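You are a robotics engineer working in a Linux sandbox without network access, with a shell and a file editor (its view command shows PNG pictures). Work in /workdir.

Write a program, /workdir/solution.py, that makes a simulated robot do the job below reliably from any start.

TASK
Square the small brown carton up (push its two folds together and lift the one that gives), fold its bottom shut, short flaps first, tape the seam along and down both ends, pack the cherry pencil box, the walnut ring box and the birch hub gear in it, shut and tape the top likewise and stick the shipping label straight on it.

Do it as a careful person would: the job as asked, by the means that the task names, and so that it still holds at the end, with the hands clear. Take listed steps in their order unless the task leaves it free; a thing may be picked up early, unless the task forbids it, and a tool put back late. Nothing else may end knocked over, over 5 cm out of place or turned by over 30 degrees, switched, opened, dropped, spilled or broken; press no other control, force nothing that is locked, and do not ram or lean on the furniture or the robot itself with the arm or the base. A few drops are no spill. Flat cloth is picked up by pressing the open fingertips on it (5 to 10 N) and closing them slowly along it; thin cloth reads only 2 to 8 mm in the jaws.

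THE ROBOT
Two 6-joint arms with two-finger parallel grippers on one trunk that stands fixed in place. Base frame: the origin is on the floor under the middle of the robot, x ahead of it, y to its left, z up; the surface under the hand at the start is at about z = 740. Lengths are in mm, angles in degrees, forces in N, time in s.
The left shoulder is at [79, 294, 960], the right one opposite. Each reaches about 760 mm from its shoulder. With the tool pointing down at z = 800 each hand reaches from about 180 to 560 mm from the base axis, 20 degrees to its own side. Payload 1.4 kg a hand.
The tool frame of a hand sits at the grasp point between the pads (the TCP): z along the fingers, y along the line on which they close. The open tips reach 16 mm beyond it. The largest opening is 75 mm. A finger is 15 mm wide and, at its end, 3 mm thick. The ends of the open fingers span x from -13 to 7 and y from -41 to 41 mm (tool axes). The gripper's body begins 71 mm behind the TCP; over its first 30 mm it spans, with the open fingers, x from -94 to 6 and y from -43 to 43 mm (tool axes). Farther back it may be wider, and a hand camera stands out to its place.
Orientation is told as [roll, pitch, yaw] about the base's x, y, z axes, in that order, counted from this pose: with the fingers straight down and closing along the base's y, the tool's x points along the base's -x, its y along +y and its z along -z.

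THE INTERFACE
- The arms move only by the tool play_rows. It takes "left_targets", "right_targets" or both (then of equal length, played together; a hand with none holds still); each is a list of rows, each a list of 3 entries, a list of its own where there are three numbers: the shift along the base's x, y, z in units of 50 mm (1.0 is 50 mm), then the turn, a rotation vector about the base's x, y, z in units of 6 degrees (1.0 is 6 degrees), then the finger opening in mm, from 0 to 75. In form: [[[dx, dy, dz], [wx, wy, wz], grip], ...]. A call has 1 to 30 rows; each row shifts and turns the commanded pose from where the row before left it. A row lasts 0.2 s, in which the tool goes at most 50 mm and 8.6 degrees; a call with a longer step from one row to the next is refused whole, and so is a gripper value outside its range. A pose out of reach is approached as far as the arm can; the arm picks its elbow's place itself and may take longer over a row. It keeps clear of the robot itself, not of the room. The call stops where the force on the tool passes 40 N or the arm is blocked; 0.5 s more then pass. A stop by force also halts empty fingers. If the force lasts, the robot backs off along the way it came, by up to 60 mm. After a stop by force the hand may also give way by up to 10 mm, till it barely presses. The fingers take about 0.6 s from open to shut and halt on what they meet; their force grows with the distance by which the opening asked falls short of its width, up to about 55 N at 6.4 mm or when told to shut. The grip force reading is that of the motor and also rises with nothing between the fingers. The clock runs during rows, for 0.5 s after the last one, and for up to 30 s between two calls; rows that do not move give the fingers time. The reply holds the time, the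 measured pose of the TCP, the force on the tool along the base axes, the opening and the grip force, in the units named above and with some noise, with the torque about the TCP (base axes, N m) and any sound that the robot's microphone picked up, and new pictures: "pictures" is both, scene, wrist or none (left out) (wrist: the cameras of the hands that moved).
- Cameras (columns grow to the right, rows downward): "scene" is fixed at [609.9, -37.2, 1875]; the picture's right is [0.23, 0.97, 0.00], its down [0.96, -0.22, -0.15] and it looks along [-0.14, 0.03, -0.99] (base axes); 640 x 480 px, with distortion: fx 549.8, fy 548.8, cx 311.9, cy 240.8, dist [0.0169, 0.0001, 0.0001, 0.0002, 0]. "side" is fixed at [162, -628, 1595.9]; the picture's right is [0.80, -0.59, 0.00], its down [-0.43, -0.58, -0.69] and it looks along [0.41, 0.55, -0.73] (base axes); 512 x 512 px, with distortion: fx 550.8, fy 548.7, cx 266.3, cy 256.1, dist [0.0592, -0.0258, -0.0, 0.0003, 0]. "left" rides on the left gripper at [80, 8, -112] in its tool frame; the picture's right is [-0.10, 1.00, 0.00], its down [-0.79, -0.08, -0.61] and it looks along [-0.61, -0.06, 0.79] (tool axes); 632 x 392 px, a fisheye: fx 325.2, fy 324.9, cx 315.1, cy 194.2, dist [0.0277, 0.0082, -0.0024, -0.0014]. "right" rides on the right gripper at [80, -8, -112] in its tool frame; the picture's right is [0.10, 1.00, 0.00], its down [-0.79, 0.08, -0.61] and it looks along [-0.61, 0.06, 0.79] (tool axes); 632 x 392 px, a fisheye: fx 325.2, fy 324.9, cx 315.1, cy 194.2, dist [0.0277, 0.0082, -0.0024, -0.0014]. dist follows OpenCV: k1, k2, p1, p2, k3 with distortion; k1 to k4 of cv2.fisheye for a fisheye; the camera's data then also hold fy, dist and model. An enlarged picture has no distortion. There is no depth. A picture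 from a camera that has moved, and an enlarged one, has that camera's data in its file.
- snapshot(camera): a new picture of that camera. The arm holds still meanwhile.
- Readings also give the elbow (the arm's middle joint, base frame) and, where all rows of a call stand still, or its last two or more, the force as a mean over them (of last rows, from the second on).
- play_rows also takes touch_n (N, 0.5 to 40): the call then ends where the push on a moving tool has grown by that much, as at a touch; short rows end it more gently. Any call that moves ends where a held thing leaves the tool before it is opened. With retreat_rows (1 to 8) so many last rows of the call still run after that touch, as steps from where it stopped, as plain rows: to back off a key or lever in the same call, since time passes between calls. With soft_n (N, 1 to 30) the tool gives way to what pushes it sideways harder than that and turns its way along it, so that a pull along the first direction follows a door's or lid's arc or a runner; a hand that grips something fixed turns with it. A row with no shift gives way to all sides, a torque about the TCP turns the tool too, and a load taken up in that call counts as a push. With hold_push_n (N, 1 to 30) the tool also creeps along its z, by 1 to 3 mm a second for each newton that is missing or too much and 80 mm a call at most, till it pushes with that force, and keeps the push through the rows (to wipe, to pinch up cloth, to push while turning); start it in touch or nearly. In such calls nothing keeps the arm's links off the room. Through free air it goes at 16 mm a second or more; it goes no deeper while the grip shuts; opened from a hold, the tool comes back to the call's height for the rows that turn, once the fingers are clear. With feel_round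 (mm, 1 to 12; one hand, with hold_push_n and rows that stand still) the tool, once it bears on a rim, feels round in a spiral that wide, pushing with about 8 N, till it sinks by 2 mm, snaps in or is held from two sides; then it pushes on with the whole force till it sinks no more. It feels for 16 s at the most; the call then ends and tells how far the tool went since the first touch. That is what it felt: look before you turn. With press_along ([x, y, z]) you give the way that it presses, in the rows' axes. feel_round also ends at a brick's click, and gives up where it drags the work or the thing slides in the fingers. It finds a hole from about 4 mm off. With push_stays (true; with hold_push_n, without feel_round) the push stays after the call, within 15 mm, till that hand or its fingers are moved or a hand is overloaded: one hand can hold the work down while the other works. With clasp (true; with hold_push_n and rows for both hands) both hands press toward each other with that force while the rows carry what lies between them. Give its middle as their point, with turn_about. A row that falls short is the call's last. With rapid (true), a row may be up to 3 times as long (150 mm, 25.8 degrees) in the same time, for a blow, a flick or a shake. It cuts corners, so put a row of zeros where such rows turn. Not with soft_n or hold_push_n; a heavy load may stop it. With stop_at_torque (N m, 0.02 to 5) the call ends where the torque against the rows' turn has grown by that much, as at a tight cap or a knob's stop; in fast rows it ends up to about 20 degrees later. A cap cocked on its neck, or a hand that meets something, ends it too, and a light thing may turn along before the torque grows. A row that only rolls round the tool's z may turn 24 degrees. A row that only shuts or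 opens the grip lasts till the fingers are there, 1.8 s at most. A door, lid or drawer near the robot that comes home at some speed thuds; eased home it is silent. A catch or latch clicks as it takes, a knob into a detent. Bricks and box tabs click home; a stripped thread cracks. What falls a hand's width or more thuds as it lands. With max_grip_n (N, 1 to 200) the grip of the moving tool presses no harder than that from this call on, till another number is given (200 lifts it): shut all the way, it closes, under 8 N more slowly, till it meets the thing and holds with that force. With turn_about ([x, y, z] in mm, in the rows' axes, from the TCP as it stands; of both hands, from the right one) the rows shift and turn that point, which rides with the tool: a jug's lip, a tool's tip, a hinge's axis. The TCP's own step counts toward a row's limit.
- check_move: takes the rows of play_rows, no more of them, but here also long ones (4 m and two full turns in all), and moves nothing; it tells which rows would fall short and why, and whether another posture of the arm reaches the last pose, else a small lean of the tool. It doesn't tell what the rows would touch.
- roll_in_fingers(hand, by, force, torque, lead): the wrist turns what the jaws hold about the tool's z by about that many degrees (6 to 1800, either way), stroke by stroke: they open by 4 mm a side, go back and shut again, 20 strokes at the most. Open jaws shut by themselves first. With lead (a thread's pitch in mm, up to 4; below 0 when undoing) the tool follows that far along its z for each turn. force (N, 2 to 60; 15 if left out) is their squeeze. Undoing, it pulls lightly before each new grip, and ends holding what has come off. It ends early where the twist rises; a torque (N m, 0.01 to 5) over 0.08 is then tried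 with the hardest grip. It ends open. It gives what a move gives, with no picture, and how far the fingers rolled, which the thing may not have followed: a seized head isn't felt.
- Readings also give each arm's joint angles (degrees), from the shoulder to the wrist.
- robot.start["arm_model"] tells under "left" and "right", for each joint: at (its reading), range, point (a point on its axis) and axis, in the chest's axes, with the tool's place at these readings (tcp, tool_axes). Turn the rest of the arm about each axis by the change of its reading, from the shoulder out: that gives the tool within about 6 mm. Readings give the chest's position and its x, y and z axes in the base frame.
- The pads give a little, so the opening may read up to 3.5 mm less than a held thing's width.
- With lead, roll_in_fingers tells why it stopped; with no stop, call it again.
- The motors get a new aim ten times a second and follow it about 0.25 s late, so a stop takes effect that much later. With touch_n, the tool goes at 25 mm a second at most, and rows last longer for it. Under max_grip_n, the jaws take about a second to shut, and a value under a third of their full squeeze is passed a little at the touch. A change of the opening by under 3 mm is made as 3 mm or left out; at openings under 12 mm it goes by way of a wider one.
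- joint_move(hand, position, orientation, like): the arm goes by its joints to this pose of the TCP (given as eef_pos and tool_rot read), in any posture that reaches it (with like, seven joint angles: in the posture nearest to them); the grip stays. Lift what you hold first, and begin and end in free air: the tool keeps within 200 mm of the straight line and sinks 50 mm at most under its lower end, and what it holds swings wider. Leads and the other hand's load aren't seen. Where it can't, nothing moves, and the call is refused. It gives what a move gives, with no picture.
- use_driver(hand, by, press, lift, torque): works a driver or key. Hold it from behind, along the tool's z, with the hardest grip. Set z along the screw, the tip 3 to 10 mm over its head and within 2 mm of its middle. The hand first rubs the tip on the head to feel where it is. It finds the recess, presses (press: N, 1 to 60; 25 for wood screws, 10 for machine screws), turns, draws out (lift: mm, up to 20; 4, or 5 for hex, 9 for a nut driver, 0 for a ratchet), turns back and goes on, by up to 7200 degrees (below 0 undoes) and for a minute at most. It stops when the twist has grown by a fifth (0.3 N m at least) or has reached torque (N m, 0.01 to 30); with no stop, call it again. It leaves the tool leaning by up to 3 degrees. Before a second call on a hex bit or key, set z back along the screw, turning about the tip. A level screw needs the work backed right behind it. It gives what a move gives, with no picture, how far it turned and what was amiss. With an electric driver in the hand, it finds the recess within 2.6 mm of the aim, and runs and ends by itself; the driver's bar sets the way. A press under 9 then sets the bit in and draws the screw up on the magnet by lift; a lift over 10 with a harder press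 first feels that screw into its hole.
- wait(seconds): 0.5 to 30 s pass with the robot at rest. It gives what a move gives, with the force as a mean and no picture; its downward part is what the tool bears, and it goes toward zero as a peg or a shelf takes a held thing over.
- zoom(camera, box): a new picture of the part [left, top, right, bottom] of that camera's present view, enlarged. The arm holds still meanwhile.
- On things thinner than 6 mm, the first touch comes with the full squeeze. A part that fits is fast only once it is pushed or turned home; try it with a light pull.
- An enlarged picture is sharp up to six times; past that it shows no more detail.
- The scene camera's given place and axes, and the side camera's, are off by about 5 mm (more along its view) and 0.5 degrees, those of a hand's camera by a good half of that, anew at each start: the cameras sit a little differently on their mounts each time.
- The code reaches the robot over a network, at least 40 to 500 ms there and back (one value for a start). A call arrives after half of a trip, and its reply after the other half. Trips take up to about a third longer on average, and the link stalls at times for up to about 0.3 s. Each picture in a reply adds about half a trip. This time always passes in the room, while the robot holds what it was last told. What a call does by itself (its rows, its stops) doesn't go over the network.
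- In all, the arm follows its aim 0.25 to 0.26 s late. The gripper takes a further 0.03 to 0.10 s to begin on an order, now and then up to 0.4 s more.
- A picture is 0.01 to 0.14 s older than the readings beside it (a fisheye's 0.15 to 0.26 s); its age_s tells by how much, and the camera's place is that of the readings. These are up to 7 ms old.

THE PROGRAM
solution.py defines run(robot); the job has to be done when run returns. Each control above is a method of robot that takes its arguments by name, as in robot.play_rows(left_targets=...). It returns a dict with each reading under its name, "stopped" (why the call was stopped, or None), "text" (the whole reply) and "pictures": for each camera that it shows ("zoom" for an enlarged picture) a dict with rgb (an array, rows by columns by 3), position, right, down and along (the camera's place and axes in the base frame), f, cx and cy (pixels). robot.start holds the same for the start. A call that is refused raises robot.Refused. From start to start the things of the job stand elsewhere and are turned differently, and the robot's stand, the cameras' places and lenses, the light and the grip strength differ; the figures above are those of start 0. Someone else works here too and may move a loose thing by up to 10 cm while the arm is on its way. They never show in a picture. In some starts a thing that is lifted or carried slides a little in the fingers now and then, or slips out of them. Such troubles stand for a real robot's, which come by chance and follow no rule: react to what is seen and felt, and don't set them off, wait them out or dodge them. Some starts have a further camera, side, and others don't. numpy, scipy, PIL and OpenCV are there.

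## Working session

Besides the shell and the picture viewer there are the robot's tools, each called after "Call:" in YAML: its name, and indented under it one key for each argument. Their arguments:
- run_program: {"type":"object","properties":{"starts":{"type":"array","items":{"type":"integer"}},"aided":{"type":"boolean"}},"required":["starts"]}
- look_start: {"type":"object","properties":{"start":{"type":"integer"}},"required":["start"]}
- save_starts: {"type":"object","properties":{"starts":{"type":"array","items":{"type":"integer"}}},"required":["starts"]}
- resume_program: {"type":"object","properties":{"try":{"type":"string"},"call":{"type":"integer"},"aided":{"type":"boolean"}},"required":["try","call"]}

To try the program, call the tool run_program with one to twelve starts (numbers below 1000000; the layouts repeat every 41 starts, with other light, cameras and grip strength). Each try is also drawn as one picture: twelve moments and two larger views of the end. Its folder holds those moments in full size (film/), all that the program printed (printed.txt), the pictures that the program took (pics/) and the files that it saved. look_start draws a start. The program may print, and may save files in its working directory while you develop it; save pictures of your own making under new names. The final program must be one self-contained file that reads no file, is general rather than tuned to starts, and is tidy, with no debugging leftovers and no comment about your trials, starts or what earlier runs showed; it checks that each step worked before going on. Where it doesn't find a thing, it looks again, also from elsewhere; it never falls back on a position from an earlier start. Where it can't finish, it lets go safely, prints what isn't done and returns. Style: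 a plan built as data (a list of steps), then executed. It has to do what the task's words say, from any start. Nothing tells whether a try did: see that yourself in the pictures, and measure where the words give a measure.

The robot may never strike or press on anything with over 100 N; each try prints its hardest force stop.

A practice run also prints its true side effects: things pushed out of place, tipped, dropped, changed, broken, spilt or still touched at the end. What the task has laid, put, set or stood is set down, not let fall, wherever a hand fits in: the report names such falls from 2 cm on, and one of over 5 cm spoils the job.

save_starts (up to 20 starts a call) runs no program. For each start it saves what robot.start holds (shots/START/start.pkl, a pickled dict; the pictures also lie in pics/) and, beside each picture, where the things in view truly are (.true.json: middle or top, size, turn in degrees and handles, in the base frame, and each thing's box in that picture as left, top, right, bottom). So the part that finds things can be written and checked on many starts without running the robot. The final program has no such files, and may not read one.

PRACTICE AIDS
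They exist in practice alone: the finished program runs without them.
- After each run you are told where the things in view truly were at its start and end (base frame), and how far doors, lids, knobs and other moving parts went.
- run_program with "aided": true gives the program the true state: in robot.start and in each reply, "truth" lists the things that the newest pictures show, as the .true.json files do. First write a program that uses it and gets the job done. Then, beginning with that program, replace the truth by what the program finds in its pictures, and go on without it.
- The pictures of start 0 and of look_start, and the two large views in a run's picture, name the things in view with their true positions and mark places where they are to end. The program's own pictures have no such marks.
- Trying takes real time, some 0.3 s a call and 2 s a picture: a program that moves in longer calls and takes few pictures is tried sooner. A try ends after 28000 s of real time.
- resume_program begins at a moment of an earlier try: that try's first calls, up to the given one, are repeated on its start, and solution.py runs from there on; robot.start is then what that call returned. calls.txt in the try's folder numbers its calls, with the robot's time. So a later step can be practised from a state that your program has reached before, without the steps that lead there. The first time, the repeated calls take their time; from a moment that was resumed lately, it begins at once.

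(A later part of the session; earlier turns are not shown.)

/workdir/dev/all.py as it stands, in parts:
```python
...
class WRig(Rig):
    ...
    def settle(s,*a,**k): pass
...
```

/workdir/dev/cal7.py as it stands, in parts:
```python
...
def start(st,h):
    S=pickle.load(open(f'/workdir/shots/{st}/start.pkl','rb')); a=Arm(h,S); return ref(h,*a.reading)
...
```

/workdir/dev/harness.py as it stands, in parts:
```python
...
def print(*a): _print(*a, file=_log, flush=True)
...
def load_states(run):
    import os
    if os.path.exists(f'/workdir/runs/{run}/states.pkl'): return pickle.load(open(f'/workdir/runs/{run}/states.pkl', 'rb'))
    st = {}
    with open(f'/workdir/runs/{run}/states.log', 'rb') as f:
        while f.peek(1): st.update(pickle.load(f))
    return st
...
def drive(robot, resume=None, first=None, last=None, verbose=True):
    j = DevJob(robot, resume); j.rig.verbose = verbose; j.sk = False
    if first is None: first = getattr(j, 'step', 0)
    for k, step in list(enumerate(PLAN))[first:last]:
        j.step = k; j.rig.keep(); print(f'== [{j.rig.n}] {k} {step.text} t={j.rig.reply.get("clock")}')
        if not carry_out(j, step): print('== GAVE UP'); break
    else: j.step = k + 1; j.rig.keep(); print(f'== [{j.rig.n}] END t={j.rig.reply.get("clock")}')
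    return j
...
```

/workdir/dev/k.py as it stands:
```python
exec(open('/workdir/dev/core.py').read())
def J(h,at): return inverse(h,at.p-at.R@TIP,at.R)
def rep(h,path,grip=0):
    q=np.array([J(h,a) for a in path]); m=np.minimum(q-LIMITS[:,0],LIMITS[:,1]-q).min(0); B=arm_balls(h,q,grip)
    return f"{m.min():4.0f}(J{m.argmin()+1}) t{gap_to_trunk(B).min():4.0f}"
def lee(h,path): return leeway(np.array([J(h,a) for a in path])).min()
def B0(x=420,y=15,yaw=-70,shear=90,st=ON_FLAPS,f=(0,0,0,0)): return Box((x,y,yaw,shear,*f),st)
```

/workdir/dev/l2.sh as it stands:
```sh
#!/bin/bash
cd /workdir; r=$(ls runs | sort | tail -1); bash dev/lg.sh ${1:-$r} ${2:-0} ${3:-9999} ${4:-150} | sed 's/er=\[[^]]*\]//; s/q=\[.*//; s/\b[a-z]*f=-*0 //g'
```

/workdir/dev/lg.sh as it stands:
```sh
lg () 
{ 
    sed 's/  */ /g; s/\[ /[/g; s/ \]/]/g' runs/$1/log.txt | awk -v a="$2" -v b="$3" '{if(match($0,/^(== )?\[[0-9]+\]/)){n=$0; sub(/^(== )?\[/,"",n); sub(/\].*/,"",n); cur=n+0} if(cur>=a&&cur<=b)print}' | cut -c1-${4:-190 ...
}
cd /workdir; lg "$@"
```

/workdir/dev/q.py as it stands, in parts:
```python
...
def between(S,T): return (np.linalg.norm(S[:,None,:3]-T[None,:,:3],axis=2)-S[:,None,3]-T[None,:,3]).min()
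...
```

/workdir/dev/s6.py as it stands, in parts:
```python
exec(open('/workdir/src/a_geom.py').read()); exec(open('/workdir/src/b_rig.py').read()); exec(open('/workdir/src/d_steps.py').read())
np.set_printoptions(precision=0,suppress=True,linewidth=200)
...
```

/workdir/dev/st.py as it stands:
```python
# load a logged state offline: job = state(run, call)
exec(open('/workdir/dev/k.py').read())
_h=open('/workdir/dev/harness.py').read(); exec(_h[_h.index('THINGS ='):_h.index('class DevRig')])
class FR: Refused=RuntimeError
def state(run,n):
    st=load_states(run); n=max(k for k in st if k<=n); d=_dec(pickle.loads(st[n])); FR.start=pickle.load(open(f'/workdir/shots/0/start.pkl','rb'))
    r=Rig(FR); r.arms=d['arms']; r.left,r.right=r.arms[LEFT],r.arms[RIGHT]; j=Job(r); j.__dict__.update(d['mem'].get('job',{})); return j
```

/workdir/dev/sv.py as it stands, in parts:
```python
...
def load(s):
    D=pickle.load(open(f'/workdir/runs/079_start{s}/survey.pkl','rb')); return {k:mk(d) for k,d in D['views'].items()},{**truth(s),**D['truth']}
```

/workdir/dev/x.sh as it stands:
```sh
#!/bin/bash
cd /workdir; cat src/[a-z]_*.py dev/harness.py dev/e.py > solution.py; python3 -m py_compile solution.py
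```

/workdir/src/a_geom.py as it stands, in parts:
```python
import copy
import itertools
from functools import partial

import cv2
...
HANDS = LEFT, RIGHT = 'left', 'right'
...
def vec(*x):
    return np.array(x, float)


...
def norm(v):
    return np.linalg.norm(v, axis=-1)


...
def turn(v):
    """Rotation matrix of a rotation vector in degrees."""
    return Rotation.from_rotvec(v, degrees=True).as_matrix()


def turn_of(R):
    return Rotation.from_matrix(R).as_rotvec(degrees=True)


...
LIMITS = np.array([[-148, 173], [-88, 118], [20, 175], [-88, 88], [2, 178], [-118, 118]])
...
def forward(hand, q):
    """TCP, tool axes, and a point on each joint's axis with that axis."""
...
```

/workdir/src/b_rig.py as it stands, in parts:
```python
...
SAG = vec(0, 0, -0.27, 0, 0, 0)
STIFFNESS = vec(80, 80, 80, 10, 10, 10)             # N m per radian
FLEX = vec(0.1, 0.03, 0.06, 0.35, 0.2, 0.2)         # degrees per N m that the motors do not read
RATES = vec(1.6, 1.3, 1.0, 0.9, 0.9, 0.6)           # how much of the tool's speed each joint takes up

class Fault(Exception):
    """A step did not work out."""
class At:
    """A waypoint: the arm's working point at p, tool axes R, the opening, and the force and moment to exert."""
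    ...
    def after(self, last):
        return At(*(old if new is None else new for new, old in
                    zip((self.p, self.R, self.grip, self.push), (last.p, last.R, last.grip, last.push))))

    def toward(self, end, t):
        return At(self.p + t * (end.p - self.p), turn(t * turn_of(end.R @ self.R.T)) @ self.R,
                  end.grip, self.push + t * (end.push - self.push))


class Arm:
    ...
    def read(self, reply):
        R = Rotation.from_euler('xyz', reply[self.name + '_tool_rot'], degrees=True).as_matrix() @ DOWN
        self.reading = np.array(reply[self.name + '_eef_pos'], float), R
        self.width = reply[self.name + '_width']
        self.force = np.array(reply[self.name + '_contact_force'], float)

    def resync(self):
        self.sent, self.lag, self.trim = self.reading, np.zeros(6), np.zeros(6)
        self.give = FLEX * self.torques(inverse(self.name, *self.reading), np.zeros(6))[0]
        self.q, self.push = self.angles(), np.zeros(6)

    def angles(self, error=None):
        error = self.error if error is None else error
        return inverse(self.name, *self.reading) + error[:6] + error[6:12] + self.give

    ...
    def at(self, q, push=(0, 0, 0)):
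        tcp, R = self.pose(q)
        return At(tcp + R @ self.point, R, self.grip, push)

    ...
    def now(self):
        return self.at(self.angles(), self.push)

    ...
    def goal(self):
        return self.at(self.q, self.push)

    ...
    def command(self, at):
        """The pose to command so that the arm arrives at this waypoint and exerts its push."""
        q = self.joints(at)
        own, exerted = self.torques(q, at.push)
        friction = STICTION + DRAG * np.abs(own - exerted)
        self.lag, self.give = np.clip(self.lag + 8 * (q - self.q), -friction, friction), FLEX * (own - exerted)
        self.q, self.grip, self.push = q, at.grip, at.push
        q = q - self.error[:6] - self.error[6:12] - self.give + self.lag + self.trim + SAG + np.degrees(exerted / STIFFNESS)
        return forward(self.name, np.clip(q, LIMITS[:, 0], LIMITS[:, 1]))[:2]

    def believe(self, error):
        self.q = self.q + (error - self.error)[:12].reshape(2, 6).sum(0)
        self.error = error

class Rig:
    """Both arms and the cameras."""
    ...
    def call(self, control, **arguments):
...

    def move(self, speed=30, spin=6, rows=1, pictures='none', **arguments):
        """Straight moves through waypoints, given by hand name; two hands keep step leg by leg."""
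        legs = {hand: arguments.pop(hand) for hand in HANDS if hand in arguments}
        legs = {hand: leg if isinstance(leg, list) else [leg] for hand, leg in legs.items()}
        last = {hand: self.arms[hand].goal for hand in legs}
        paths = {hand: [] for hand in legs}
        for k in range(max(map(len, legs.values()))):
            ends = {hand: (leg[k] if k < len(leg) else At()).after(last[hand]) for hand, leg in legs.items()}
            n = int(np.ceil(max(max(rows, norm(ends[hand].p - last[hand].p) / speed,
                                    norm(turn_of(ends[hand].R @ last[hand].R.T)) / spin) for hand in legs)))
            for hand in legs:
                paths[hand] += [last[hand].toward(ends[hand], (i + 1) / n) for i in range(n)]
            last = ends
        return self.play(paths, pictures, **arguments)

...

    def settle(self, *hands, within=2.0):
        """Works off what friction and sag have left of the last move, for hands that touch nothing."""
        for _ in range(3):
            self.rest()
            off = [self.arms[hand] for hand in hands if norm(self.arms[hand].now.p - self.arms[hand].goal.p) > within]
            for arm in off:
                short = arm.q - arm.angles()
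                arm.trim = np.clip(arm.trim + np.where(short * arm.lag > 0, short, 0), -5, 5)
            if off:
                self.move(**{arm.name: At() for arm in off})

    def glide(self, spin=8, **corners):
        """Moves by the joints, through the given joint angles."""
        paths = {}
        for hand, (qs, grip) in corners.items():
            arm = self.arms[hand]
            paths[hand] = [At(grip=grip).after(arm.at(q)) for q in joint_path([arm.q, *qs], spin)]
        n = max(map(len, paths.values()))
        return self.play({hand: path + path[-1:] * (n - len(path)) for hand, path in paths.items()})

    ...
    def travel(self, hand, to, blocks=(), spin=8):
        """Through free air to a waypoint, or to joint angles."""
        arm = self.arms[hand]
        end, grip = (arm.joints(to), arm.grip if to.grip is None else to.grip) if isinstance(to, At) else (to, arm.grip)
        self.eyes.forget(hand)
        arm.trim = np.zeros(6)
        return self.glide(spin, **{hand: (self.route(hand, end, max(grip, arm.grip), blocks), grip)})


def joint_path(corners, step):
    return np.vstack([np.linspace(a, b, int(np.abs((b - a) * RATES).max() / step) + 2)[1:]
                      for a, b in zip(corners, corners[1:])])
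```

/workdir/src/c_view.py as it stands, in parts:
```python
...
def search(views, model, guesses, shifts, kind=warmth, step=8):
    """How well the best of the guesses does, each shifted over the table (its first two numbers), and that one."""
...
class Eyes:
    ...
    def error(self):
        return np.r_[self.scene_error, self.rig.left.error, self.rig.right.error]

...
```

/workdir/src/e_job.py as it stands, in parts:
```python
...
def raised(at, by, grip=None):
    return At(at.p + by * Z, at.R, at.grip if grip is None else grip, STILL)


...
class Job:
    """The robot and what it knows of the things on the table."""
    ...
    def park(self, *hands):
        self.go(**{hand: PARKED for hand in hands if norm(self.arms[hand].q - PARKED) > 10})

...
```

```bash
cd /workdir; cat src/h_tape.py; bash dev/l2.sh 082_start12 385 440 200 | cut -c1-150 | head -30; grep -E "beyond|Could not|>>" runs/082_start{18,36,22,9}/log.txt | cut -c10-200 | head -50
```

```text
# ----------------------------------------------------------------------------- the tape gun

ROLLER, ROLLER_RADIUS = vec(141.5, -50.5, 31), 12.0
FOR_TURNING = [Hold(RIGHT, GUN, (x, -17.5, 8), tool(0, lean), worth=worth) for x, lean, worth in
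               ((-60, 32, 25), (-55, 16, 15), (-48, 0, 8), (-45, -12, 4))]
FOR_TAPING = Hold(RIGHT, GUN, (-47, -17.5, 9), aim(tan(15) * X - Z, X))


def place_for_gun(job, hold):
    """The place nearest to the gun's own where the right hand can leave it by this hold and take it for taping."""
    home, others = job.taken[GUN][0], job.blocks(GUN)
    places = [shift + a * Z + home for shift in grid(165, 15) for a in range(0, 91, 6)]

    def cost(place):
        return norm((place - home) * LEVEL + (turn(place[2] * Z) - turn(home[2] * Z)) @ GUN.middle) + (place - home)[2] / 4

    for place in sorted(places, key=cost):
        if min(h.ease(job, place, []) for h in (FOR_TAPING, hold)) > 3:
            balls = GUN.cover(place)
            if (min(block.gap(balls) for block in others) > 15 and job.margin(balls[:, :3]).min() > 10
                    and min(h.ease(job, place, others) for h in (FOR_TAPING, hold)) > 3):
                return place
    raise Fault('there is no room to turn the tape gun')


def turn_gun(job):
    """Turns the gun on the table, since the wrist cannot roll far enough to take it for taping as it lies."""
    if FOR_TAPING.ease(job, job.places[GUN], job.blocks(GUN)) < 3:
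        hold = pick(job, *FOR_TURNING)
        put(job, hold, place_for_gun(job, hold))
        job.park(RIGHT)


def return_gun(job):
    home = job.taken[GUN][0]
    if norm(job.places[GUN] - home) > 20:
        ease = [min(hold.ease(job, home, job.blocks(GUN)), 0) for hold in FOR_TURNING]
        put(job, pick(job, *(hold for hold, e in zip(FOR_TURNING, ease) if e > max(ease) - 4)), home)
        job.park(RIGHT)


def take_gun(job):
    job.park(RIGHT)
    job.right.point = pick(job, FOR_TAPING).in_hand(ROLLER)


def rolling(box, along, up, lean=0, push=None):
    """The gun hanging over the seam with its roller here, its handle leaning toward the left end."""
    down = sin(lean) * box.u - cos(lean) * Z
    return At(box.at(along, 0, up), aim(-box.w, down) @ FOR_TAPING.R, None, push)


def press_roller(job, at):
    """Presses the roller on, and learns from where it comes to rest how far off it was believed to be."""
    arm, way = job.right, unit(at.push[:3])
    job.move(rows=4, right=at)
    job.rig.rest()
    beyond = (arm.now.p - at.p) @ way
    print('   beyond', beyond, arm.now.p - at.p)
    if abs(beyond) > 22:
        raise Fault('the roller does not bear on the carton')
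    arm.point = arm.point - beyond * way @ arm.now.R


def on_far_edge(box, up=0, push=STILL):
    return At(box.at(-92, 60, 5 + up), aim(tan(52) * box.u - tan(36) * box.w - Z, -box.u), 0, push)


WALL, TOP = LENGTH / 2 + BOARD + ROLLER_RADIUS, BOARD / 2 + ROLLER_RADIUS


def roll(job, speed, *poses):
    job.move(speed, right=[rolling(job.box, *pose) for pose in poses])


def tape_right_end(job):
    box, u = job.box, job.box.u
    job.go(right=rolling(box, WALL + 35, 45, 0, STILL))
    roll(job, 15, (WALL + 22, 0), (WALL + 18, -50))
    job.rig.settle(RIGHT)
    roll(job, 5, (WALL + 2, -50))
    press_roller(job, rolling(box, WALL, -50, 0, -5.5 * u))
    roll(job, 6, (WALL, -48), (WALL, -7)); job.see('wall')
    job.move(rows=2, right=At(push=STILL))
    roll(job, 5, (WALL + 1, 6), (WALL - 7, TOP + 2), (WALL - 21, TOP + 2)); job.where('over')
    press_roller(job, rolling(box, WALL - 21, TOP, 0, -7 * Z))
    roll(job, 8, (WALL - 23, TOP), (45, TOP, 0, -9 * Z)); job.see('top')


def tape_left_end(job):
    box, u = job.box, job.box.u
    job.move(rows=3, left=At(push=STILL))
    job.move(15, left=[raised(job.left.goal, 25), on_far_edge(box, 25)])
    job.move(6, left=on_far_edge(box))
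    job.move(rows=4, left=on_far_edge(box, 0, -20 * Z)); job.rig.show('edge'); job.rig.seen()
    roll(job, 10, (-30, TOP, 25, -7 * Z), (22 - WALL, TOP, 50, -6 * Z)); job.see('end',-90)
    job.move(rows=2, right=At(push=STILL))
    roll(job, 5, (7 - WALL, TOP + 2, 55), (-WALL - 3, 5, 55), (-WALL - 2, -9, 55)); job.where('round')
    press_roller(job, rolling(box, -WALL, -9, 55, 5.5 * u)); job.see('left',-110)
    job.rig.seen()
    roll(job, 6, (-WALL, -11, 55), (-WALL, -50, 55)); job.see('down',-110)
    roll(job, 6, (-WALL, -52, 42, 4 * u)); job.where('42')
    roll(job, 6, (-WALL - 3, -53, 33, 2 * u)); job.where('33')
    roll(job, 6, (-WALL - 12, -53, 22, STILL)); job.where('22')
    roll(job, 12, (-WALL - 35, -45, 15), (-WALL - 35, 0, 15)); job.rig.seen()


def lay_gun_down(job):
    job.move(rows=3, left=At(push=STILL))
    job.move(left=backed(job.left.goal, 70))
    job.box = job.box.but(**dict.fromkeys(NUMBERS[4:], 90))
    job.park(LEFT)
    put(job, FOR_TAPING, job.taken[GUN][-1])
    job.park(RIGHT)
    job.find_box(free=HANDS, shear=2)
[387] tape gun True [339.8 -469.4 46.7] d=[0.7 -4.9 0.1] cnt=[[48, 35], [89, 89]] |s|=0.7 true [345.0, -471.0, 769.0] 47.0
[391] tape gun True [340.7 -469.6 47.2] d=[0.8 -0.2 0.4] cnt=[[39, 33], [94, 90]] |s|=0.4 true [345.0, -471.0, 769.0] 47.0
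[394] grip t=688.5
 r p=[321.2 -516.9 748.3] e=[-0.4 -0.9 -0.7]  F=[-0.9 0.5 0.9] w=21.8 
== [395] 11 tape the bottom's seam along and down both ends t=691.1
 [399] >> ['stopped in row 1 (right hand): the arm was blocked; the commanded pose is now the measured one']
Could not tape the bottom's seam along and down both ends: the move was cut short: stopped in row 1 (right hand): the arm was blocked; the commanded p
== GAVE UP
start18/log.txt:   beyond -0.9982465374978013 [1.4 0.2 -1.5]
start18/log.txt:   [252] >> ['heard: rip, rip']
start18/log.txt:   [258] >> ['heard: rip']
start18/log.txt:   beyond 2.05230683440368 [0.8 0.2 -2.1]
start18/log.txt:   [260] >> ['heard: rip']
start18/log.txt:   [268] >> ['heard: rip, rip, rip']
start18/log.txt:   [274] >> ['heard: rip']
start18/log.txt:   beyond 0.9715739547208367 [0.2 -1.4 0.6]
start18/log.txt:   [278] >> ['heard: rip']
start18/log.txt:   [281] >> ['heard: snap']
start18/log.txt:Could not pack the hub gear: the hub gear does not reach the bottom of the carton.
start18/log.txt:Could not pack the hub gear: the hub gear does not reach the bottom of the carton.
start18/log.txt:Could not pack the hub gear: the left arm cannot reach there.
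start36/log.txt:Could not open the flat carton: the carton stayed flat.
start36/log.txt:Could not open the flat carton: the carton stayed flat.
start36/log.txt:   [218] >> ['stopped in row 4 (right hand): the force on the tool passed its limit at 40 N (the readings are from after the stop); the commanded pose is now the measured one'
start36/log.txt:Could not open the flat carton: the move was cut short: stopped in row 4 (right hand): the force on the tool passed its limit at 40 N (the readings are from after the stop); t
start36/log.txt:   [428] >> ['heard: rip']
start36/log.txt:   beyond 1.6692905803588096 [0.3 2.8 -1.2]
start36/log.txt:   [430] >> ['heard: rip']
start36/log.txt:   [436] >> ['heard: rip']
start36/log.txt:   beyond 3.7154107109018923 [-1.4 -0.5 -3.7]
start36/log.txt:   [438] >> ['heard: rip']
start36/log.txt:   [446] >> ['heard: rip, rip, rip']
start36/log.txt:   [452] >> ['heard: rip']
start36/log.txt:   beyond 1.911941018618761 [1.4 -1.3 2.6]
start36/log.txt:   [456] >> ['heard: rip']
start36/log.txt:   [461] >> ['heard: snap']
start36/log.txt:Could not turn the carton over: the carton is not to be seen.
start22/log.txt:Could not open the flat carton: the carton stayed flat.
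start22/log.txt:Could not open the flat carton: the carton stayed flat.
start22/log.txt:Could not fold the bottom shut, short flaps first, and take the tape gun: the near flap does not give.
start22/log.txt:   [365] >> ['heard: rip']
start22/log.txt:   beyond -1.209077972700022 [1.5 -0 1.5]
start22/log.txt:   [367] >> ['heard: rip']
start22/log.txt:   [373] >> ['heard: rip']
start22/log.txt:   beyond 1.4758628806083607 [-0.7 -0.9 -1.5]
start22/log.txt:   [375] >> ['heard: rip']
start22/log.txt:   [383] >> ['heard: rip, rip, rip']
start22/log.txt:   [389] >> ['heard: rip']
start22/log.txt:   beyond 1.5600518833217896 [0.4 -2.1 3.4]
start22/log.txt:   [393] >> ['heard: rip']
start22/log.txt:   [396] >> ['heard: snap']
start22/log.txt:Could not turn the carton over: the right arm cannot reach there.
start9/log.txt:Could not open the flat carton: the carton stayed flat.
start9/log.txt:Could not open the flat carton: the carton stayed flat.
start9/log.txt:Could not open the flat carton: the carton stayed flat.
start9/log.txt:Could not open the flat carton: the carton stayed flat.
start9/log.txt:Could not fold the bottom shut, short flaps first, and take the tape gun: the near flap does not give.
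start9/log.txt:   [494] >> ['heard: rip']
```

```bash
cd /workdir; bash dev/l2.sh 082_start12 360 386 200 | cut -c1-170 | tail -12; sed -n '/^39[4-9] /p' runs/082_start12/calls.txt | cut -c1-260; cat > /tmp/a.py <<'E'
exec(open('/workdir/dev/st.py').read())
for n in (395,396,397,398,399):
  j=state('082_start12',n); print(n,j.box.numbers,[(a.goal.p,a.now.p,a.sent[0]-a.reading[0],a.force,a.push) for a in (j.right,)], j.left.sent[0]-j.left.reading[0])
E
python3 /tmp/a.py
```

```text
 l p=[406.9 -19.5 955.2] e=[-6.8 -4.1 -7.6]  F=[2 2 5.8] w=26.1 
 r p=[422.9 -64.8 920.8] e=[-11.7 0.7 -3.1]  F=[-3.8 -1.9 15.3] w=0.0 
 C [391.0, -107.0, 866.0] yaw -33.0 tilt 90 bbf=66 fbf=90 lbf=90 rbf=90 ftf=5 rtf=1 bw=92 lw=88 rw=88
[376] far 88.0 t=656.1
 l p=[403.1 -25.3 928.3] e=[-3 1.7 3]  F=[-0.6 1.3 14.7] w=25.7 
 r p=[423 -64.9 920.5] e=[-11.6 0.5 -3.3]  F=[-4.1 -1.5 15] w=0.0 
 C [391.0, -107.0, 866.0] yaw -33.0 tilt 90 bbf=90 fbf=90 lbf=90 rbf=90 ftf=5 ltf=-1 bw=92 lw=88 rw=88
[382] fit True [435.7 -44.6 -33.1 89.7 90 90 89.1 91.7] d=[4.5 -1.2 0.2 -0.3] cnt=[[140, 114], [171, 119]] |s|=1.6 err [1.6 -1.5 0.5] -0.1
 C [392.0, -107.0, 866.0] yaw -33.0 tilt 90 bbf=90 fbf=90 lbf=90 rbf=90 ftf=5 ltf=-1 bw=92 lw=88 rw=88
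[382] held t=None
 l p=[403 -23.2 923.3] e=[-3.1 3.8 0.2]  F=[-1 1.1 23.5] w=25.7 
 r p=[430.3 -106.7 963.4] e=[0.2 0.6 -1.9]  F=[0.6 0.5 -2] w=0.0 
394 688.5 s play_rows
395 691.1 s play_rows
396 697.9 s play_rows
397 700.2 s play_rows
398 701.6 s wait
399 703.1 s play_rows
395 [435.7 -44.6 -33.1  89.7  90.   90.   89.1  91.7] [(array([ 463.4, -411.6,  879. ]), array([ 461.7, -413.8,  872.6]), array([ 5.5,  2.4, 26.6]), array([ 0.8,  0.8, -7.2]), array([0., 0., 0., 0., 0., 0.]))] [-57.7  58.3 -86. ]
396 [435.7 -44.6 -33.1  89.7  90.   90.   89.1  91.7] [(array([ 569.7, -132. ,  962. ]), array([ 566.5, -129.8,  956.8]), array([ 5.6,  5.6, 38.5]), array([-7.3, -0.6, -8. ]), array([0, 0, 0, 0, 0, 0]))] [-57.8  58.3 -85.9]
397 [435.7 -44.6 -33.1  89.7  90.   90.   89.1  91.7] [(array([ 555.5, -122.7,  867. ]), array([ 549. , -123.9,  858. ]), array([ 2.2,  4.1, 47.8]), array([ 4.8, -0.6, -2.8]), array([0., 0., 0., 0., 0., 0.]))] [-57.8  58.3 -85.9]
398 [435.7 -44.6 -33.1  89.7  90.   90.   89.1  91.7] [(array([ 555.5, -122.7,  867. ]), array([ 551. , -123.1,  859. ]), array([ 1.7,  3.4, 46.5]), array([ 4.6, -0.2, -3.2]), array([0., 0., 0., 0., 0., 0.]))] [-57.8  58.3 -85.9]
399 [435.7 -44.6 -33.1  89.7  90.   90.   89.1  91.7] [(array([ 555.5, -122.7,  867. ]), array([ 538.2, -123. ,  852.3]), array([ 2.3,  4.4, 84.2]), array([-0.1, -0.7, -2.4]), array([0., 0., 0., 0., 0., 0.]))] [-61.8  61.7 -96.9]
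```

```bash
cd /workdir; cat > /tmp/a.py <<'E'
exec(open('/workdir/dev/st.py').read())
a=state('082_start12',398).right; b=state('082_start12',399).right
print(b.sent[0]-a.reading[0], turn_of(b.sent[1]@a.reading[1].T), b.trim, a.lag, 'q',a.q, a.q-a.angles(), 'reading',a.reading[0], b.reading[0]-a.reading[0], a.error[:6])
for r,n in (('082_start18',249),('082_start36',427),('082_start22',364)):
  for k in range(n-7,n+1):
    a=state(r,k).right; print(r,k,a.sent[0]-a.reading[0],a.trim,a.q-a.angles(), a.q.round())
E
python3 /tmp/a.py; grep -h "blocked" runs/0[6-9]*/log.txt | cut -c1-120 | sort | uniq -c | sort -rn | head -20
```

```text
[-2.2  5.4 75.6] [  0.6 -12.5   2. ] [ 0.  -0.4  0.   0.   0.   0. ] [ 0.3 -1.   1.5 -1.7  1.1  0.8] q [  5.   22.   88.8   2.7  40.5 -18.3] [ 0.  -0.4 -0.8  0.2 -0.2 -0.2] reading [ 582.1 -135.5 1072. ] [-4.5  1.  -8.6] [ 0.2  0.   0.8  2.5  1.3 -0.8]
082_start18 242 [ 7.5  6.  29.8] [0. 0. 0. 0. 0. 0.] [ 0.3 -0.1 -0.6 -0.4 -0.1 -0. ] [  3.  18.  95.  -1.  43. -17.]
082_start18 243 [ 6.3  5.6 27.9] [0. 0. 0. 0. 0. 0.] [ 0.3 -0.1 -0.8  0.6 -0.2 -0.2] [  3.  18.  95.  -1.  43. -17.]
082_start18 244 [ 5.2  5.9 45.4] [0.3 0.  0.  0.  0.  0. ] [-0.2 -0.1 -0.5 -0.3 -0.1  0. ] [  3.  18.  95.  -1.  43. -17.]
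082_start18 245 [ 5.6  5.7 45.4] [0.3 0.  0.  0.  0.  0. ] [-0.2 -0.  -0.5 -0.5 -0.1 -0. ] [  3.  18.  95.  -1.  43. -17.]
082_start18 246 [ 6.8  3.5 55.2] [ 0.3  0.  -0.5  0.  -0.1 -0. ] [ 0.1 -0.1  0.3 -0.   0.1  0. ] [  3.  18.  95.  -1.  43. -17.]
082_start18 247 [ 6.6  3.4 53.8] [ 0.3  0.  -0.5  0.  -0.1 -0. ] [ 0.1 -0.1  0.4  0.1  0.2  0.1] [  3.  18.  95.  -1.  43. -17.]
082_start18 248 [ 2.3  3.8 34.4] [ 0.3 -0.1 -0.5  0.  -0.1 -0. ] [-0.2  0.   0.1  0.2  0.1  0. ] [  3.  18.  95.  -1.  43. -17.]
082_start18 249 [-0.6  3.9 49. ] [ 0.3 -0.1 -0.5  0.  -0.1 -0. ] [-0.1 -0.4  0.1  0.2 -0.1 -0.1] [  4.  15.  99.  -2.  44. -16.]
082_start36 420 [11.1  3.7 23.3] [0. 0. 0. 0. 0. 0.] [-0.1 -0.1 -0.6 -0.7 -0.5  0.1] [  4.  14. 100.  -4.  47. -14.]
082_start36 421 [ 9.8  3.4 22. ] [0. 0. 0. 0. 0. 0.] [-0.1 -0.2 -0.7  0.1 -0.6  0.2] [  4.  14. 100.  -4.  47. -14.]
082_start36 422 [ 8.7  3.1 55.3] [0.  0.  0.  0.  0.  0.2] [ 0.1 -0.1 -0.5  0.  -0.3 -0.1] [  4.  14. 100.  -4.  47. -14.]
082_start36 423 [ 8.2  3.3 53.9] [0.  0.  0.  0.  0.  0.2] [ 0.1 -0.1 -0.3 -0.  -0.3 -0.1] [  4.  14. 100.  -4.  47. -14.]
082_start36 424 [ 3.8  7.5 65.6] [ 0.   0.  -0.3 -0.  -0.3  0.2] [-0.1 -0.  -0.2 -0.1 -0.4 -0. ] [  4.  14. 100.  -4.  47. -14.]
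082_start36 425 [ 3.7  7.3 65.1] [ 0.   0.  -0.3 -0.  -0.3  0.2] [-0.1 -0.1 -0.2 -0.  -0.3 -0.1] [  4.  14. 100.  -4.  47. -14.]
082_start36 426 [ 3.3  3.3 72.4] [ 0.  -0.1 -0.5 -0.  -0.5  0.2] [ 0.1 -0.  -0.2  0.  -0.  -0. ] [  4.  14. 100.  -4.  47. -14.]
082_start36 427 [ 1.   3.2 51.9] [ 0.  -0.1 -0.5 -0.  -0.5  0.2] [ 0.1 -0.4 -0.1  0.2  0.5 -0.2] [  5.  12. 103.  -5.  49. -14.]
082_start22 357 [ 6.7  3.3 31. ] [0. 0. 0. 0. 0. 0.] [-0.3 -0.8  1.5 -0.3  0.3 -1.5] [  6.  38.  42.  31.  43. -17.]
082_start22 358 [-0.3  4.9 60.3] [0. 0. 0. 0. 0. 0.] [ 0.1 -0.8  0.5 -1.5 -0.2  0.2] [  7.  30.  78.   4.  44. -16.]
082_start22 359 [-1.3  4.6 58.8] [0. 0. 0. 0. 0. 0.] [ 0.1 -0.8  0.4 -0.9 -0.3 -0. ] [  7.  30.  78.   4.  44. -16.]
082_start22 360 [-5.3  8.2 61.2] [ 0.1 -0.8  0.4 -0.9  0.   0. ] [ 0.   0.  -0.1 -0.3 -0.   0. ] [  7.  30.  78.   4.  44. -16.]
082_start22 361 [-4.9  6.8 59.9] [ 0.1 -0.8  0.4 -0.9  0.   0. ] [-0.1  0.1 -0.3  0.   0.  -0.1] [  7.  30.  78.   4.  44. -16.]
082_start22 362 [ 2.5  3.2 63.6] [ 0.1 -0.8  0.4 -0.9  0.   0. ] [ 0.2  0.1 -0.2 -0.1  0.2  0. ] [  7.  30.  78.   4.  44. -16.]
082_start22 363 [ 2.3  3.2 63.2] [ 0.1 -0.8  0.4 -0.9  0.   0. ] [ 0.2  0.1 -0.  -0.1  0.2  0. ] [  7.  30.  78.   4.  44. -16.]
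082_start22 364 [-0.9  4.1 56.8] [ 0.1 -0.8  0.4 -0.9  0.   0. ] [-0.   0.2 -0.1 -0.2 -0.2 -0. ] [  9.  27.  82.   2.  46. -15.]
      2 <run_path>.Fault: the move was cut short: stopped in row 5 (left hand): the arm was blocked (hand on something outside);
      2    [265] >> ['stops so far: 1', 'stopped in row 5 (left hand): the arm was blocked (hand on something outside); the comm
      1 Could not tape the bottom's seam along and down both ends: the move was cut short: stopped in row 1 (right hand): the ar
      1 Could not open the flat carton: the move was cut short: stopped in row 4 (right hand): the arm was blocked (hand on some
      1 Could not open the flat carton: the move was cut short: stopped in row 25 (right hand): the arm was blocked (hand on som
      1    [96] >> ['stopped in row 25 (right hand): the arm was blocked (hand on something outside); the commanded pose is now 
      1    [399] >> ['stopped in row 1 (right hand): the arm was blocked; the commanded pose is now the measured one']
      1    [280] >> ['stops so far: 4', 'stopped in row 5 (left hand): the arm was blocked; the commanded pose is now the measur
      1    [278] >> ['stops so far: 3', 'stopped in row 5 (left hand): the arm was blocked; the commanded pose is now the measur
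      1    [276] >> ['stops so far: 2', 'stopped in row 5 (left hand): the arm was blocked; the commanded pose is now the measur
      1    [274] >> ['stops so far: 1', 'stopped in row 6 (left hand): the arm was blocked (hand on something outside); the comm
      1    [208] >> ['stops so far: 1', 'stopped in row 4 (right hand): the arm was blocked (hand on something outside); the com
```

```bash
cd /workdir; cat > /tmp/a.py <<'E'
exec(open('/workdir/dev/st.py').read())
st=load_states('082_start12')
for k in sorted(st):
  if k>=398:
    j=state('082_start12',k); print(k,[(a.sent[0]-a.reading[0],a.now.p-a.goal.p) for a in (j.left,j.right)])
E
python3 /tmp/a.py | sed 's/array//g' | head -14; python3 - <<'E'
import re
t=open('/workdir/runs/082_start12/calls.txt').read().splitlines()
print(t[396:403])
E
grep -n "stopped in\|out of reach" runs/082*/log.txt runs/08[3-9]*/log.txt | cut -c1-220 | head
```

```text
398 [(([-57.8,  58.3, -85.9]), ([-2.7,  4. , -0.2])), (([ 1.7,  3.4, 46.5]), ([-4.5, -0.4, -8. ]))]
399 [(([-61.8,  61.7, -96.9]), ([ 1.3,  0.5, 11.4])), (([ 2.3,  4.4, 84.2]), ([-17.3,  -0.3, -14.7]))]
400 [(([-62. ,  61.9, -97.4]), ([ 1.5,  0.3, 11.9])), (([ 3.4,  1.5, 31.5]), ([3. , 0.9, 1.3]))]
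401 [(([-62.3,  61.9, -97.7]), ([ 1.8,  0.3, 12.2])), (([ 0.1,  0.8, 16. ]), ([14.2, -0.5,  4.7]))]
402 [(([-62.6,  62.1, -98.6]), ([ 2.1,  0.1, 13.2])), (([-5.5, 10.3, -9.2]), ([2. , 0.9, 8.1]))]
403 [(([-62.7,  62.1, -98.8]), ([ 2.2,  0.1, 13.4])), (([ 5.9,  9.8, -6.8]), ([2.1, 0.6, 8.8]))]
404 [(([-62.7,  62.1, -98.9]), ([ 2.2,  0.1, 13.5])), (([ 2.5, 10.5, -8.2]), ([ 3. , -3.1, 10. ]))]
405 [(([-62.8,  62.1, -99. ]), ([ 2.3,  0.1, 13.6])), (([ -5.6,   6.6, -15.9]), ([ 3. , -4.6,  6.1]))]
406 [(([-62.8,  62.1, -99.1]), ([ 2.3,  0.1, 13.7])), (([ -4.3,   5.2, -13.5]), ([ 3.2, -3.2,  5.8]))]
407 [(([-62.8,  62.3, -99.1]), ([ 2.3, -0.1, 13.7])), (([-6.9, -2.5,  1.7]), ([ 6.4, -3.6,  9.6]))]
408 [(([-50.4,  50.7, -81.2]), ([ 52.5, -53.3,  98. ])), (([-5.6, -4.7,  1.4]), ([ 4.9, -1.3, 10. ]))]
409 [(([ -56.6,   57.9, -101.5]), ([ 50.2, -52.8,  86.9])), (([-5.7, -4.5,  1.3]), ([ 5.1, -1.5, 10.1]))]
410 [(([-64. ,  63.2, -76.4]), ([ 60.1, -60.2,  87.3])), (([-5.6, -4.3,  1. ]), ([ 5. , -1.7, 10.4]))]
411 [(([-62.3,  62.9, -76. ]), ([ 58.4, -59.9,  86.8])), (([-3.4, -2.1, -9.2]), ([ 5.3, -0.5,  9.7]))]
['397 700.2 s play_rows', '398 701.6 s wait', '399 703.1 s play_rows', '400 704.4 s play_rows', '401 706.9 s play_rows', '402 713.6 s play_rows', '403 715.7 s play_rows']
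runs/082_start12/log.txt:218:   [399] >> ['stopped in row 1 (right hand): the arm was blocked; the commanded pose is now the measured one']
runs/082_start12/log.txt:219:Could not tape the bottom's seam along and down both ends: the move was cut short: stopped in row 1 (right hand): the arm was blocked; the commanded pose is now the measured one.
runs/082_start25/log.txt:37:   [96] >> ['stopped in row 25 (right hand): the arm was blocked (hand on something outside); the commanded pose is now the measured one']
runs/082_start25/log.txt:38:Could not open the flat carton: the move was cut short: stopped in row 25 (right hand): the arm was blocked (hand on something outside); the commanded pose is now the measured one.
runs/082_start25/log.txt:61:   [136] >> ['stopped in row 3 (right hand): the force on the tool passed its limit at 40 N (the readings are from after the stop); the commanded pose is now the measured one']
runs/082_start25/log.txt:62:Could not open the flat carton: the move was cut short: stopped in row 3 (right hand): the force on the tool passed its limit at 40 N (the readings are from after the stop); the commanded pose
runs/082_start35/log.txt:17:Could not move the goods out of the way: the hub gear is out of reach.
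runs/082_start35/log.txt:20:Could not move the goods out of the way: the hub gear is out of reach.
runs/082_start35/log.txt:23:Could not move the goods out of the way: the hub gear is out of reach.
runs/082_start36/log.txt:96:   [218] >> ['stopped in row 4 (right hand): the force on the tool passed its limit at 40 N (the readings are from after the stop); the commanded pose is now the measured one']
```

```bash
cd /workdir; grep -rh "out of reach, " runs/*/log.txt runs/*/printed.txt 2>/dev/null | cut -c1-420 | sort -u | head -6; grep -rh "left the tool\|held thing" runs/*/log.txt | cut -c1-300 | sort -u | head -4; grep -n touch_n src/*.py; cat src/k_label.py
```

```text
   [15] >> ["left hand out of reach, approached as far as the arm can: row 4 (row 4: the arm would meet the robot's body; short by 10.0 mm and 1.0 degrees)"] None
   [179] >> ["left hand out of reach, approached as far as the arm can: row 2 (row 2: the arm would meet the robot's body; short by 12.0 mm and 0.0 degrees)"]
   [183] >> ["left hand out of reach, approached as far as the arm can: row 1 (row 1: the arm would meet the robot's body; short by 19.0 mm and 2.0 degrees)"]
   [192] >> ["left hand out of reach, approached as far as the arm can: row 1 (row 1: the arm would meet the robot's body; short by 3.0 mm and 1.0 degrees)"]
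   [200] >> ['right hand out of reach, approached as far as the arm can: row 1 (row 1: the arm would meet the other arm; short by 7.0 mm and 1.0 degrees)'] None
   [201] >> ['right hand out of reach, approached as far as the arm can: row 2 (row 2: the arm would meet the other arm; short by 13.0 mm and 3.0 degrees)'] None
   [34] >> ['stopped in row 4 (right hand): the held thing left the tool; the commanded pose is now the measured one'] stopped in row 4 (right hand): the held thing left the tool; the commanded pose is now the measured one
<run_path>.Fault: the move was cut short: stopped in row 4 (right hand): the held thing left the tool; the commanded pose is now the measured one
src/b_rig.py:189:                if 'touch_n' not in arguments:

# ----------------------------------------------------------------------------- the label

def on_label(middle, yaw, along, up, pitch, swing, side):
    """The fingers on a label's end. It lies along the heading yaw, and slopes down from them by the pitch."""
    ahead, across = cos(pitch) * heading(yaw) - sin(pitch) * Z, heading(yaw + 90)
    return At(middle + along * heading(yaw) + up * Z,
              aim(cos(swing) * ahead + sin(swing) * across, side * (cos(swing) * across - sin(swing) * ahead)), None, STILL)


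def peeling(place, pitch, *hold):
    """The way to the label's free end on the feeder, and from there up with it."""
    def at(along, up, steeper):
        return on_label(LABEL.model(place)[0].c, place[2], along, up, pitch + steeper, *hold)

    return [backed(at(-44, 25, 7), 60, 34), backed(at(-44, 0, 0), 35), at(-44, 0, 0), at(-34, 30, 7), at(-18, 65, 17), at(-18, 130, 17)]


def laying(box, across, turned, pitch, *hold):
    """The way down with the hanging label: its far end lands first and stays, the rest follows. Then the way out."""
    def at(along, up):
        return on_label(box.at(0, across, BOARD / 2), box.yaw + turned, along, up, pitch, *hold)

    lands, ends = 100 * sin(pitch + 13), 25 * sin(pitch) - 4
    heights = 150, lands + 15, lands - 5, (lands + ends) / 2, ends + 10, ends
    return [at(57 - np.sqrt(100 ** 2 - min(up, lands) ** 2), up) for up in heights] + [at(-75, ends + 4), at(-90, 70)]


def ways_with_label(job):
    """The easiest way to hold the label that serves both to take it and to lay it."""
    def best(path, blocks, options):
        return max((min(job.ease(RIGHT, path(*option), 30, blocks), 8) - 0.1 * abs(option[-3] - 26), option) for option in options)

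    ways = []
    for hold in itertools.product(range(-40, 41, 10), (-1, 1)):
        taking = best(lambda *o: peeling(job.places[LABEL], *o), job.blocks(LABEL), [(pitch, *hold) for pitch in (7, 14, 21, 28, 35, 42)])
        setting = best(lambda *o: laying(job.box, *o), job.things() + job.walls(),
                       [(*where, pitch, *hold) for where in itertools.product((-35, 35), (0, 180)) for pitch in (23, 30, 37, 44)])
        ways.append((min(taking[0], setting[0]) - abs(hold[0]) / 30, taking[1], setting[1]))
    if max(ways)[0] < -12:
        raise Fault('the label is out of reach')
    return max(ways)[1:]


def take_label(job, taking):
    job.go(right=peeling(job.places[LABEL], *taking)[0])
    for k, speed in ((1, 15), (2, 6)):
        job.move(speed, right=peeling(job.find(LABEL, RIGHT), *taking)[k])
        job.rig.settle(RIGHT)
    path = peeling(job.places[LABEL], *taking)
    job.move(rows=5, right=At(grip=0))
    job.move(6, right=path[3:5])
    job.move(15, right=path[5])
    job.rig.show('label', [RIGHT]); job.rig.seen()
    if job.right.width < 0.15:
        raise Fault('the fingers missed the label')


def stick_label(job):
    job.find_box(free=HANDS, shear=2)
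    taking, setting = ways_with_label(job)
    take_label(job, taking)
    pitch, swing, side = taking
    job.right.cargo = np.array([(*(TIP + out * vec(-side * sin(swing), 0, cos(swing))), 42) for out in (25, 65)])
    job.go(right=laying(job.box, *setting)[0])
    path = laying(job.find_box(RIGHT, shear=2), *setting)
    job.move(10, right=path[1])
    job.rig.settle(RIGHT)
    job.move(5, right=path[2:6])
    job.right.cargo = None
    job.move(rows=4, right=raised(path[5], 3, 10))
    job.move(5, right=path[6])
    job.move(10, right=path[7])
    job.park(RIGHT)
    job.label = vec(*job.box.at(0, setting[0])[:2], job.box.yaw)


def press_label(job):
    """Finds the label on the carton and presses it on all along with two fingertips."""
    def model(place):
        return [lying(*place, (114, 76, 0.4), job.box.at(0, 0, BOARD / 2)[2])]

    def fits(views):
        guesses = [search([view], model, [job.label + a * Z for a in range(-30, 31, 6)], grid(50, 5), paleness, 5)[1] for view in views]
        found = job.eyes.locate(views, model, guesses, (8, 8, 5), kind=paleness)
        job.label = job.label if found is None else found
        return found is not None

    def dab(along, up, force=0):
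        u = heading(wrap(job.label[2], 180))
        return At(model(job.label)[0].c + along * u + up * Z, aim(tan(25) * np.cross(Z, u) - Z, -np.cross(Z, u)), 14, -force * Z)

    job.seek('label', fits, model(job.label)[0].c, 330, (), [RIGHT])
    job.go(right=dab(-38, 60))
    for along in (-38, 0, 38):
        job.move(15, right=dab(along, 20))
        job.move(5, right=dab(along, 2))
        job.move(rows=4, right=dab(along, 0, 8)); job.rig.show('dab', [RIGHT]); job.rig.seen()
        job.move(rows=3, right=dab(along, 20))
    job.move(right=dab(38, 70))
    job.park(RIGHT)
    job.seek('label', fits, model(job.label)[0].c, 330, (), [RIGHT])
    askew = wrap(job.label[2] - job.find_box(free=HANDS, shear=2).yaw, 180)
    print(f'The label is {abs(askew):.1f} degrees off straight.')
```

```bash
cd /workdir; python3 - <<'E'
p='src/b_rig.py'; s=open(p).read()
s=s.replace('''RATES = vec(''','''LEAD = 64                                           # a command much farther ahead of a free hand counts as blocked
RATES = vec(''',1)
s=s.replace('''        q = q - self.error[:6] - self.error[6:12] - self.give + self.lag + self.trim + SAG + np.degrees(exerted / STIFFNESS)
        return forward(self.name, np.clip(q, LIMITS[:, 0], LIMITS[:, 1]))[:2]
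''','''        q = q - self.error[:6] - self.error[6:12] - self.give
        leads = SAG + np.degrees(exerted / STIFFNESS) + np.linspace(1, 0, 6)[:, None] * (self.lag + self.trim)
        tcp, R = forward(self.name, np.clip(q + leads, LIMITS[:, 0], LIMITS[:, 1]))[:2]
        k = np.argmax(norm(tcp - forward(self.name, q)[0]) < LEAD) if norm(at.push[:3]) < 11 else 0
        return tcp[k], R[k]
''')
a=s.index("    def move(self, speed=30"); b=s.index("    def settle(self")
s=s[:a]+'''    def move(self, speed=30, spin=6, rows=1, **legs):
        """Straight moves through waypoints, given by hand name; two hands keep step leg by leg."""
        legs = {hand: leg if isinstance(leg, list) else [leg] for hand, leg in legs.items()}
        last = {hand: self.arms[hand].goal for hand in legs}
        paths = {hand: [] for hand in legs}
        for k in range(max(map(len, legs.values()))):
            ends = {hand: (leg[k] if k < len(leg) else At()).after(last[hand]) for hand, leg in legs.items()}
            n = int(np.ceil(max(max(rows, norm(ends[hand].p - last[hand].p) / speed,
                                    norm(turn_of(ends[hand].R @ last[hand].R.T)) / spin) for hand in legs)))
            for hand in legs:
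                paths[hand] += [last[hand].toward(ends[hand], (i + 1) / n) for i in range(n)]
            last = ends
        self.play(paths)

    def commands(self, paths):
        """The poses to command, row by row, beginning with the present ones."""
        poses = {hand: [self.arms[hand].sent] for hand in paths}
        for hand in paths:
            self.arms[hand].q = self.arms[hand].angles()
        for points in zip(*paths.values()):
            steps = {hand: (poses[hand][-1], self.arms[hand].command(at)) for hand, at in zip(paths, points)}
            n = int(max(max(norm(b[0] - a[0]) / 49, norm(turn_of(b[1] @ a[1].T)) / 8.5) for a, b in steps.values())) + 1
            for hand, (a, b) in steps.items():
                poses[hand] += [(*between(a, b, (k + 1) / n), float(self.arms[hand].grip)) for k in range(n)]
        return poses

    def play(self, paths, retry=True):
        """Plays one waypoint a row. A move that is cut short is a fault, unless it was merely blocked at its very end."""
        for hand, path in paths.items():
            if min(map(self.arms[hand].leeway, path)) < -3:
                raise Fault(f'the {hand} arm cannot reach there')
        poses, self.rested = self.commands(paths), False
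        goals = {hand: arm.goal for hand, arm in self.arms.items()}
        for k in range(0, len(next(iter(poses.values()))) - 1, 30):
            part = {hand: rows[k:k + 31] for hand, rows in poses.items()}
            reply = self.call('play_rows', pictures='none', **{
                hand + '_targets': [[((b[0] - a[0]) / 50).tolist(), (turn_of(b[1] @ a[1].T) / 6).tolist(), b[2]]
                                    for a, b in zip(rows, rows[1:])] for hand, rows in part.items()})
            if reply['stopped']:
                for arm in self.arms.values():
                    arm.resync()
                if retry and 'blocked' in reply['stopped'] and all(norm(self.arms[hand].now.p - goals[hand].p) < 35 for hand in paths):
                    return self.play({hand: [self.arms[hand].goal.toward(at, t) for t in (0.5, 1, 1)] for hand, at in goals.items()}, False)
                raise Fault(f"the move was cut short: {reply['stopped']}")
            short = re.search(r'(left|right) hand out of reach.*?row (\\d+).*?short by ([\\d.]+) mm and ([\\d.]+)', reply['text'])
            for hand, rows in part.items():
                a, b = rows[int(short[2]) - 1:][:2] if short else rows[-2:]
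                missing = max(float(short[3]) / (norm(b[0] - a[0]) + 1), float(short[4]) / 9) if short and short[1] == hand else 0
                self.arms[hand].sent = between(a, b, max(1 - missing, 0))
            if short:
                for hand in paths:
                    self.arms[hand].q = self.arms[hand].angles()
                raise Fault(f'the {short[1]} arm cannot reach there')

'''+s[b:]
s=s.replace("        return self.play({hand: path + path[-1:]","        self.play({hand: path + path[-1:]").replace("        return self.glide(spin,","        self.glide(spin,")
s=s.replace('''def joint_path(''','''def between(a, b, t):
    return a[0] + t * (b[0] - a[0]), turn(t * turn_of(b[1] @ a[1].T)) @ a[1]


def joint_path(''')
open(p,'w').write(s)
p='src/a_geom.py'; s=open(p).read(); s=s.replace("import itertools\n","import itertools\nimport re\n"); open(p,'w').write(s)
E
cat > dev/e.py <<'E'
def exp(robot):
    drive(robot)
E
cat > /tmp/a.py <<'E'
exec(open('/workdir/dev/k.py').read())
class FR:
    Refused=RuntimeError; start=pickle.load(open('/workdir/shots/0/start.pkl','rb'))
    def play_rows(**k): print({a:(len(v),np.round(v[0][0],2),np.round(v[0][1],2),v[-1][2]) for a,v in k.items() if a!='pictures'}); return {**FR.start,'stopped':None,'text':T}
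T=''; j=Job(Rig(FR)); j.park(*HANDS); print(j.left.sent[0], j.left.goal.p); j.move(5,left=raised(j.left.goal,200,10),right=At(push=-8*Z)); print(j.left.sent[0],j.left.goal.p, j.right.sent[0]-j.right.goal.p)
T="left hand out of reach, approached as far as the arm can: row 4 (row 4: the arm would meet the robot's body; short by 10.0 mm and 1.0 degrees)"
try: j.move(20,left=raised(j.left.goal,-200,10))
except Fault as e: print(e,j.left.sent[0])
E
python3 /tmp/a.py; python3 dev/all.py 22 35 | cut -c1-200; dev/x.sh
```

```text
{'left_targets': (9, array([-0.3,  0.5,  0.5]), array([ 0.2, -0.5,  1.3]), 75.0)}
{'right_targets': (14, array([ 0.2, -0. ,  0.5]), array([ 0.5, -0.4, -0.2]), 75.0)}
[ 327.5  346.4 1071.3] [ 336.3  348.7 1057.7]
22 [435, -20][432, -55] ringL[400,280,0] tapeR[435,-466,32] |  
35 [435, -100][432, -55] pencL[380,320,-60] hubR[460,200,30] hubL[500,240,0] tapeR[545,-561,34] |  
Traceback (most recent call last):
  File "/tmp/a.py", line 5, in <module>
    T=''; j=Job(Rig(FR)); j.park(*HANDS); print(j.left.sent[0], j.left.goal.p); j.move(5,left=raised(j.left.goal,200,10),right=At(push=-8*Z)); print(j.left.sent[0],j.left.goal.p, j.right.sent[0]-j.right.goal.p)
                                                                                ~~~~~~^^^^^^^^^^^^^^^^^^^^^^^^^^^^^^^^^^^^^^^^^^^^^^^^^^^^^^^
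  File "/workdir/src/b_rig.py", line 166, in move
    self.play(paths)
    ~~~~~~~~~^^^^^^^
  File "/workdir/src/b_rig.py", line 184, in play
    raise Fault(f'the {hand} arm cannot reach there')
Fault: the left arm cannot reach there
```

```bash
cd /workdir; sed -i 's/k = np.argmax(norm(tcp - forward(self.name, q)\[0\]) < LEAD) if/k = np.argmin(np.maximum(norm(tcp - forward(self.name, q)[0]), LEAD)) if/' src/b_rig.py; sed -i 's/goal,200,10/goal,-180,10/; s/goal,-200,10/goal,100,10/' /tmp/a.py; python3 /tmp/a.py; dev/x.sh; cat dev/sum.sh dev/l2.sh
```

```text
{'left_targets': (9, array([-0.3,  0.5,  0.5]), array([ 0.2, -0.5,  1.3]), 75.0)}
{'right_targets': (14, array([ 0.2, -0. ,  0.5]), array([ 0.5, -0.4, -0.2]), 75.0)}
[ 327.5  346.4 1071.3] [ 336.3  348.7 1057.7]
{'left_targets': (30, array([-0. ,  0.1, -0.1]), array([0.1, 0. , 0.1]), 10.0), 'right_targets': (30, array([-0. ,  0.1, -0. ]), array([0.2, 0. , 0.1]), 75.0)}
{'left_targets': (6, array([-0. , -0. , -0.1]), array([ 0., -0., -0.]), 10.0), 'right_targets': (6, array([-0.,  0., -0.]), array([ 0. ,  0.1, -0. ]), 75.0)}
[326.  349.4 885.8] [336.3 348.7 877.7] [-35.8   7.2 -17.4]
{'left_targets': (5, array([0. , 0.1, 0.5]), array([ 0.1, -0.2,  0.1]), 10.0)}
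the left arm cannot reach there [326.1 352.1 970.8]
#!/bin/bash
# per start: faults and where it ended
cd /workdir; n=${1:-$(ls -d runs/* | sort | tail -1 | sed 's/runs.//; s/_.*//')}
for d in $(ls -d runs/${n}_* | sort -t t -k3 -n); do echo "## $d"; grep -E "^(==|Could|The |Trace|.*Error|   \[[0-9]+\] >>)" $d/log.txt | grep -v "\[.stops so far: [0-9]*.\]" | awk '/^== \[/{last=$0; next} {if(last!="")print last; last=""; print} END{if(last!="")print last}' | cut -c1-${2:-200}; done
#!/bin/bash
cd /workdir; r=$(ls runs | sort | tail -1); bash dev/lg.sh ${1:-$r} ${2:-0} ${3:-9999} ${4:-150} | sed 's/er=\[[^]]*\]//; s/q=\[.*//; s/\b[a-z]*f=-*0 //g'
```

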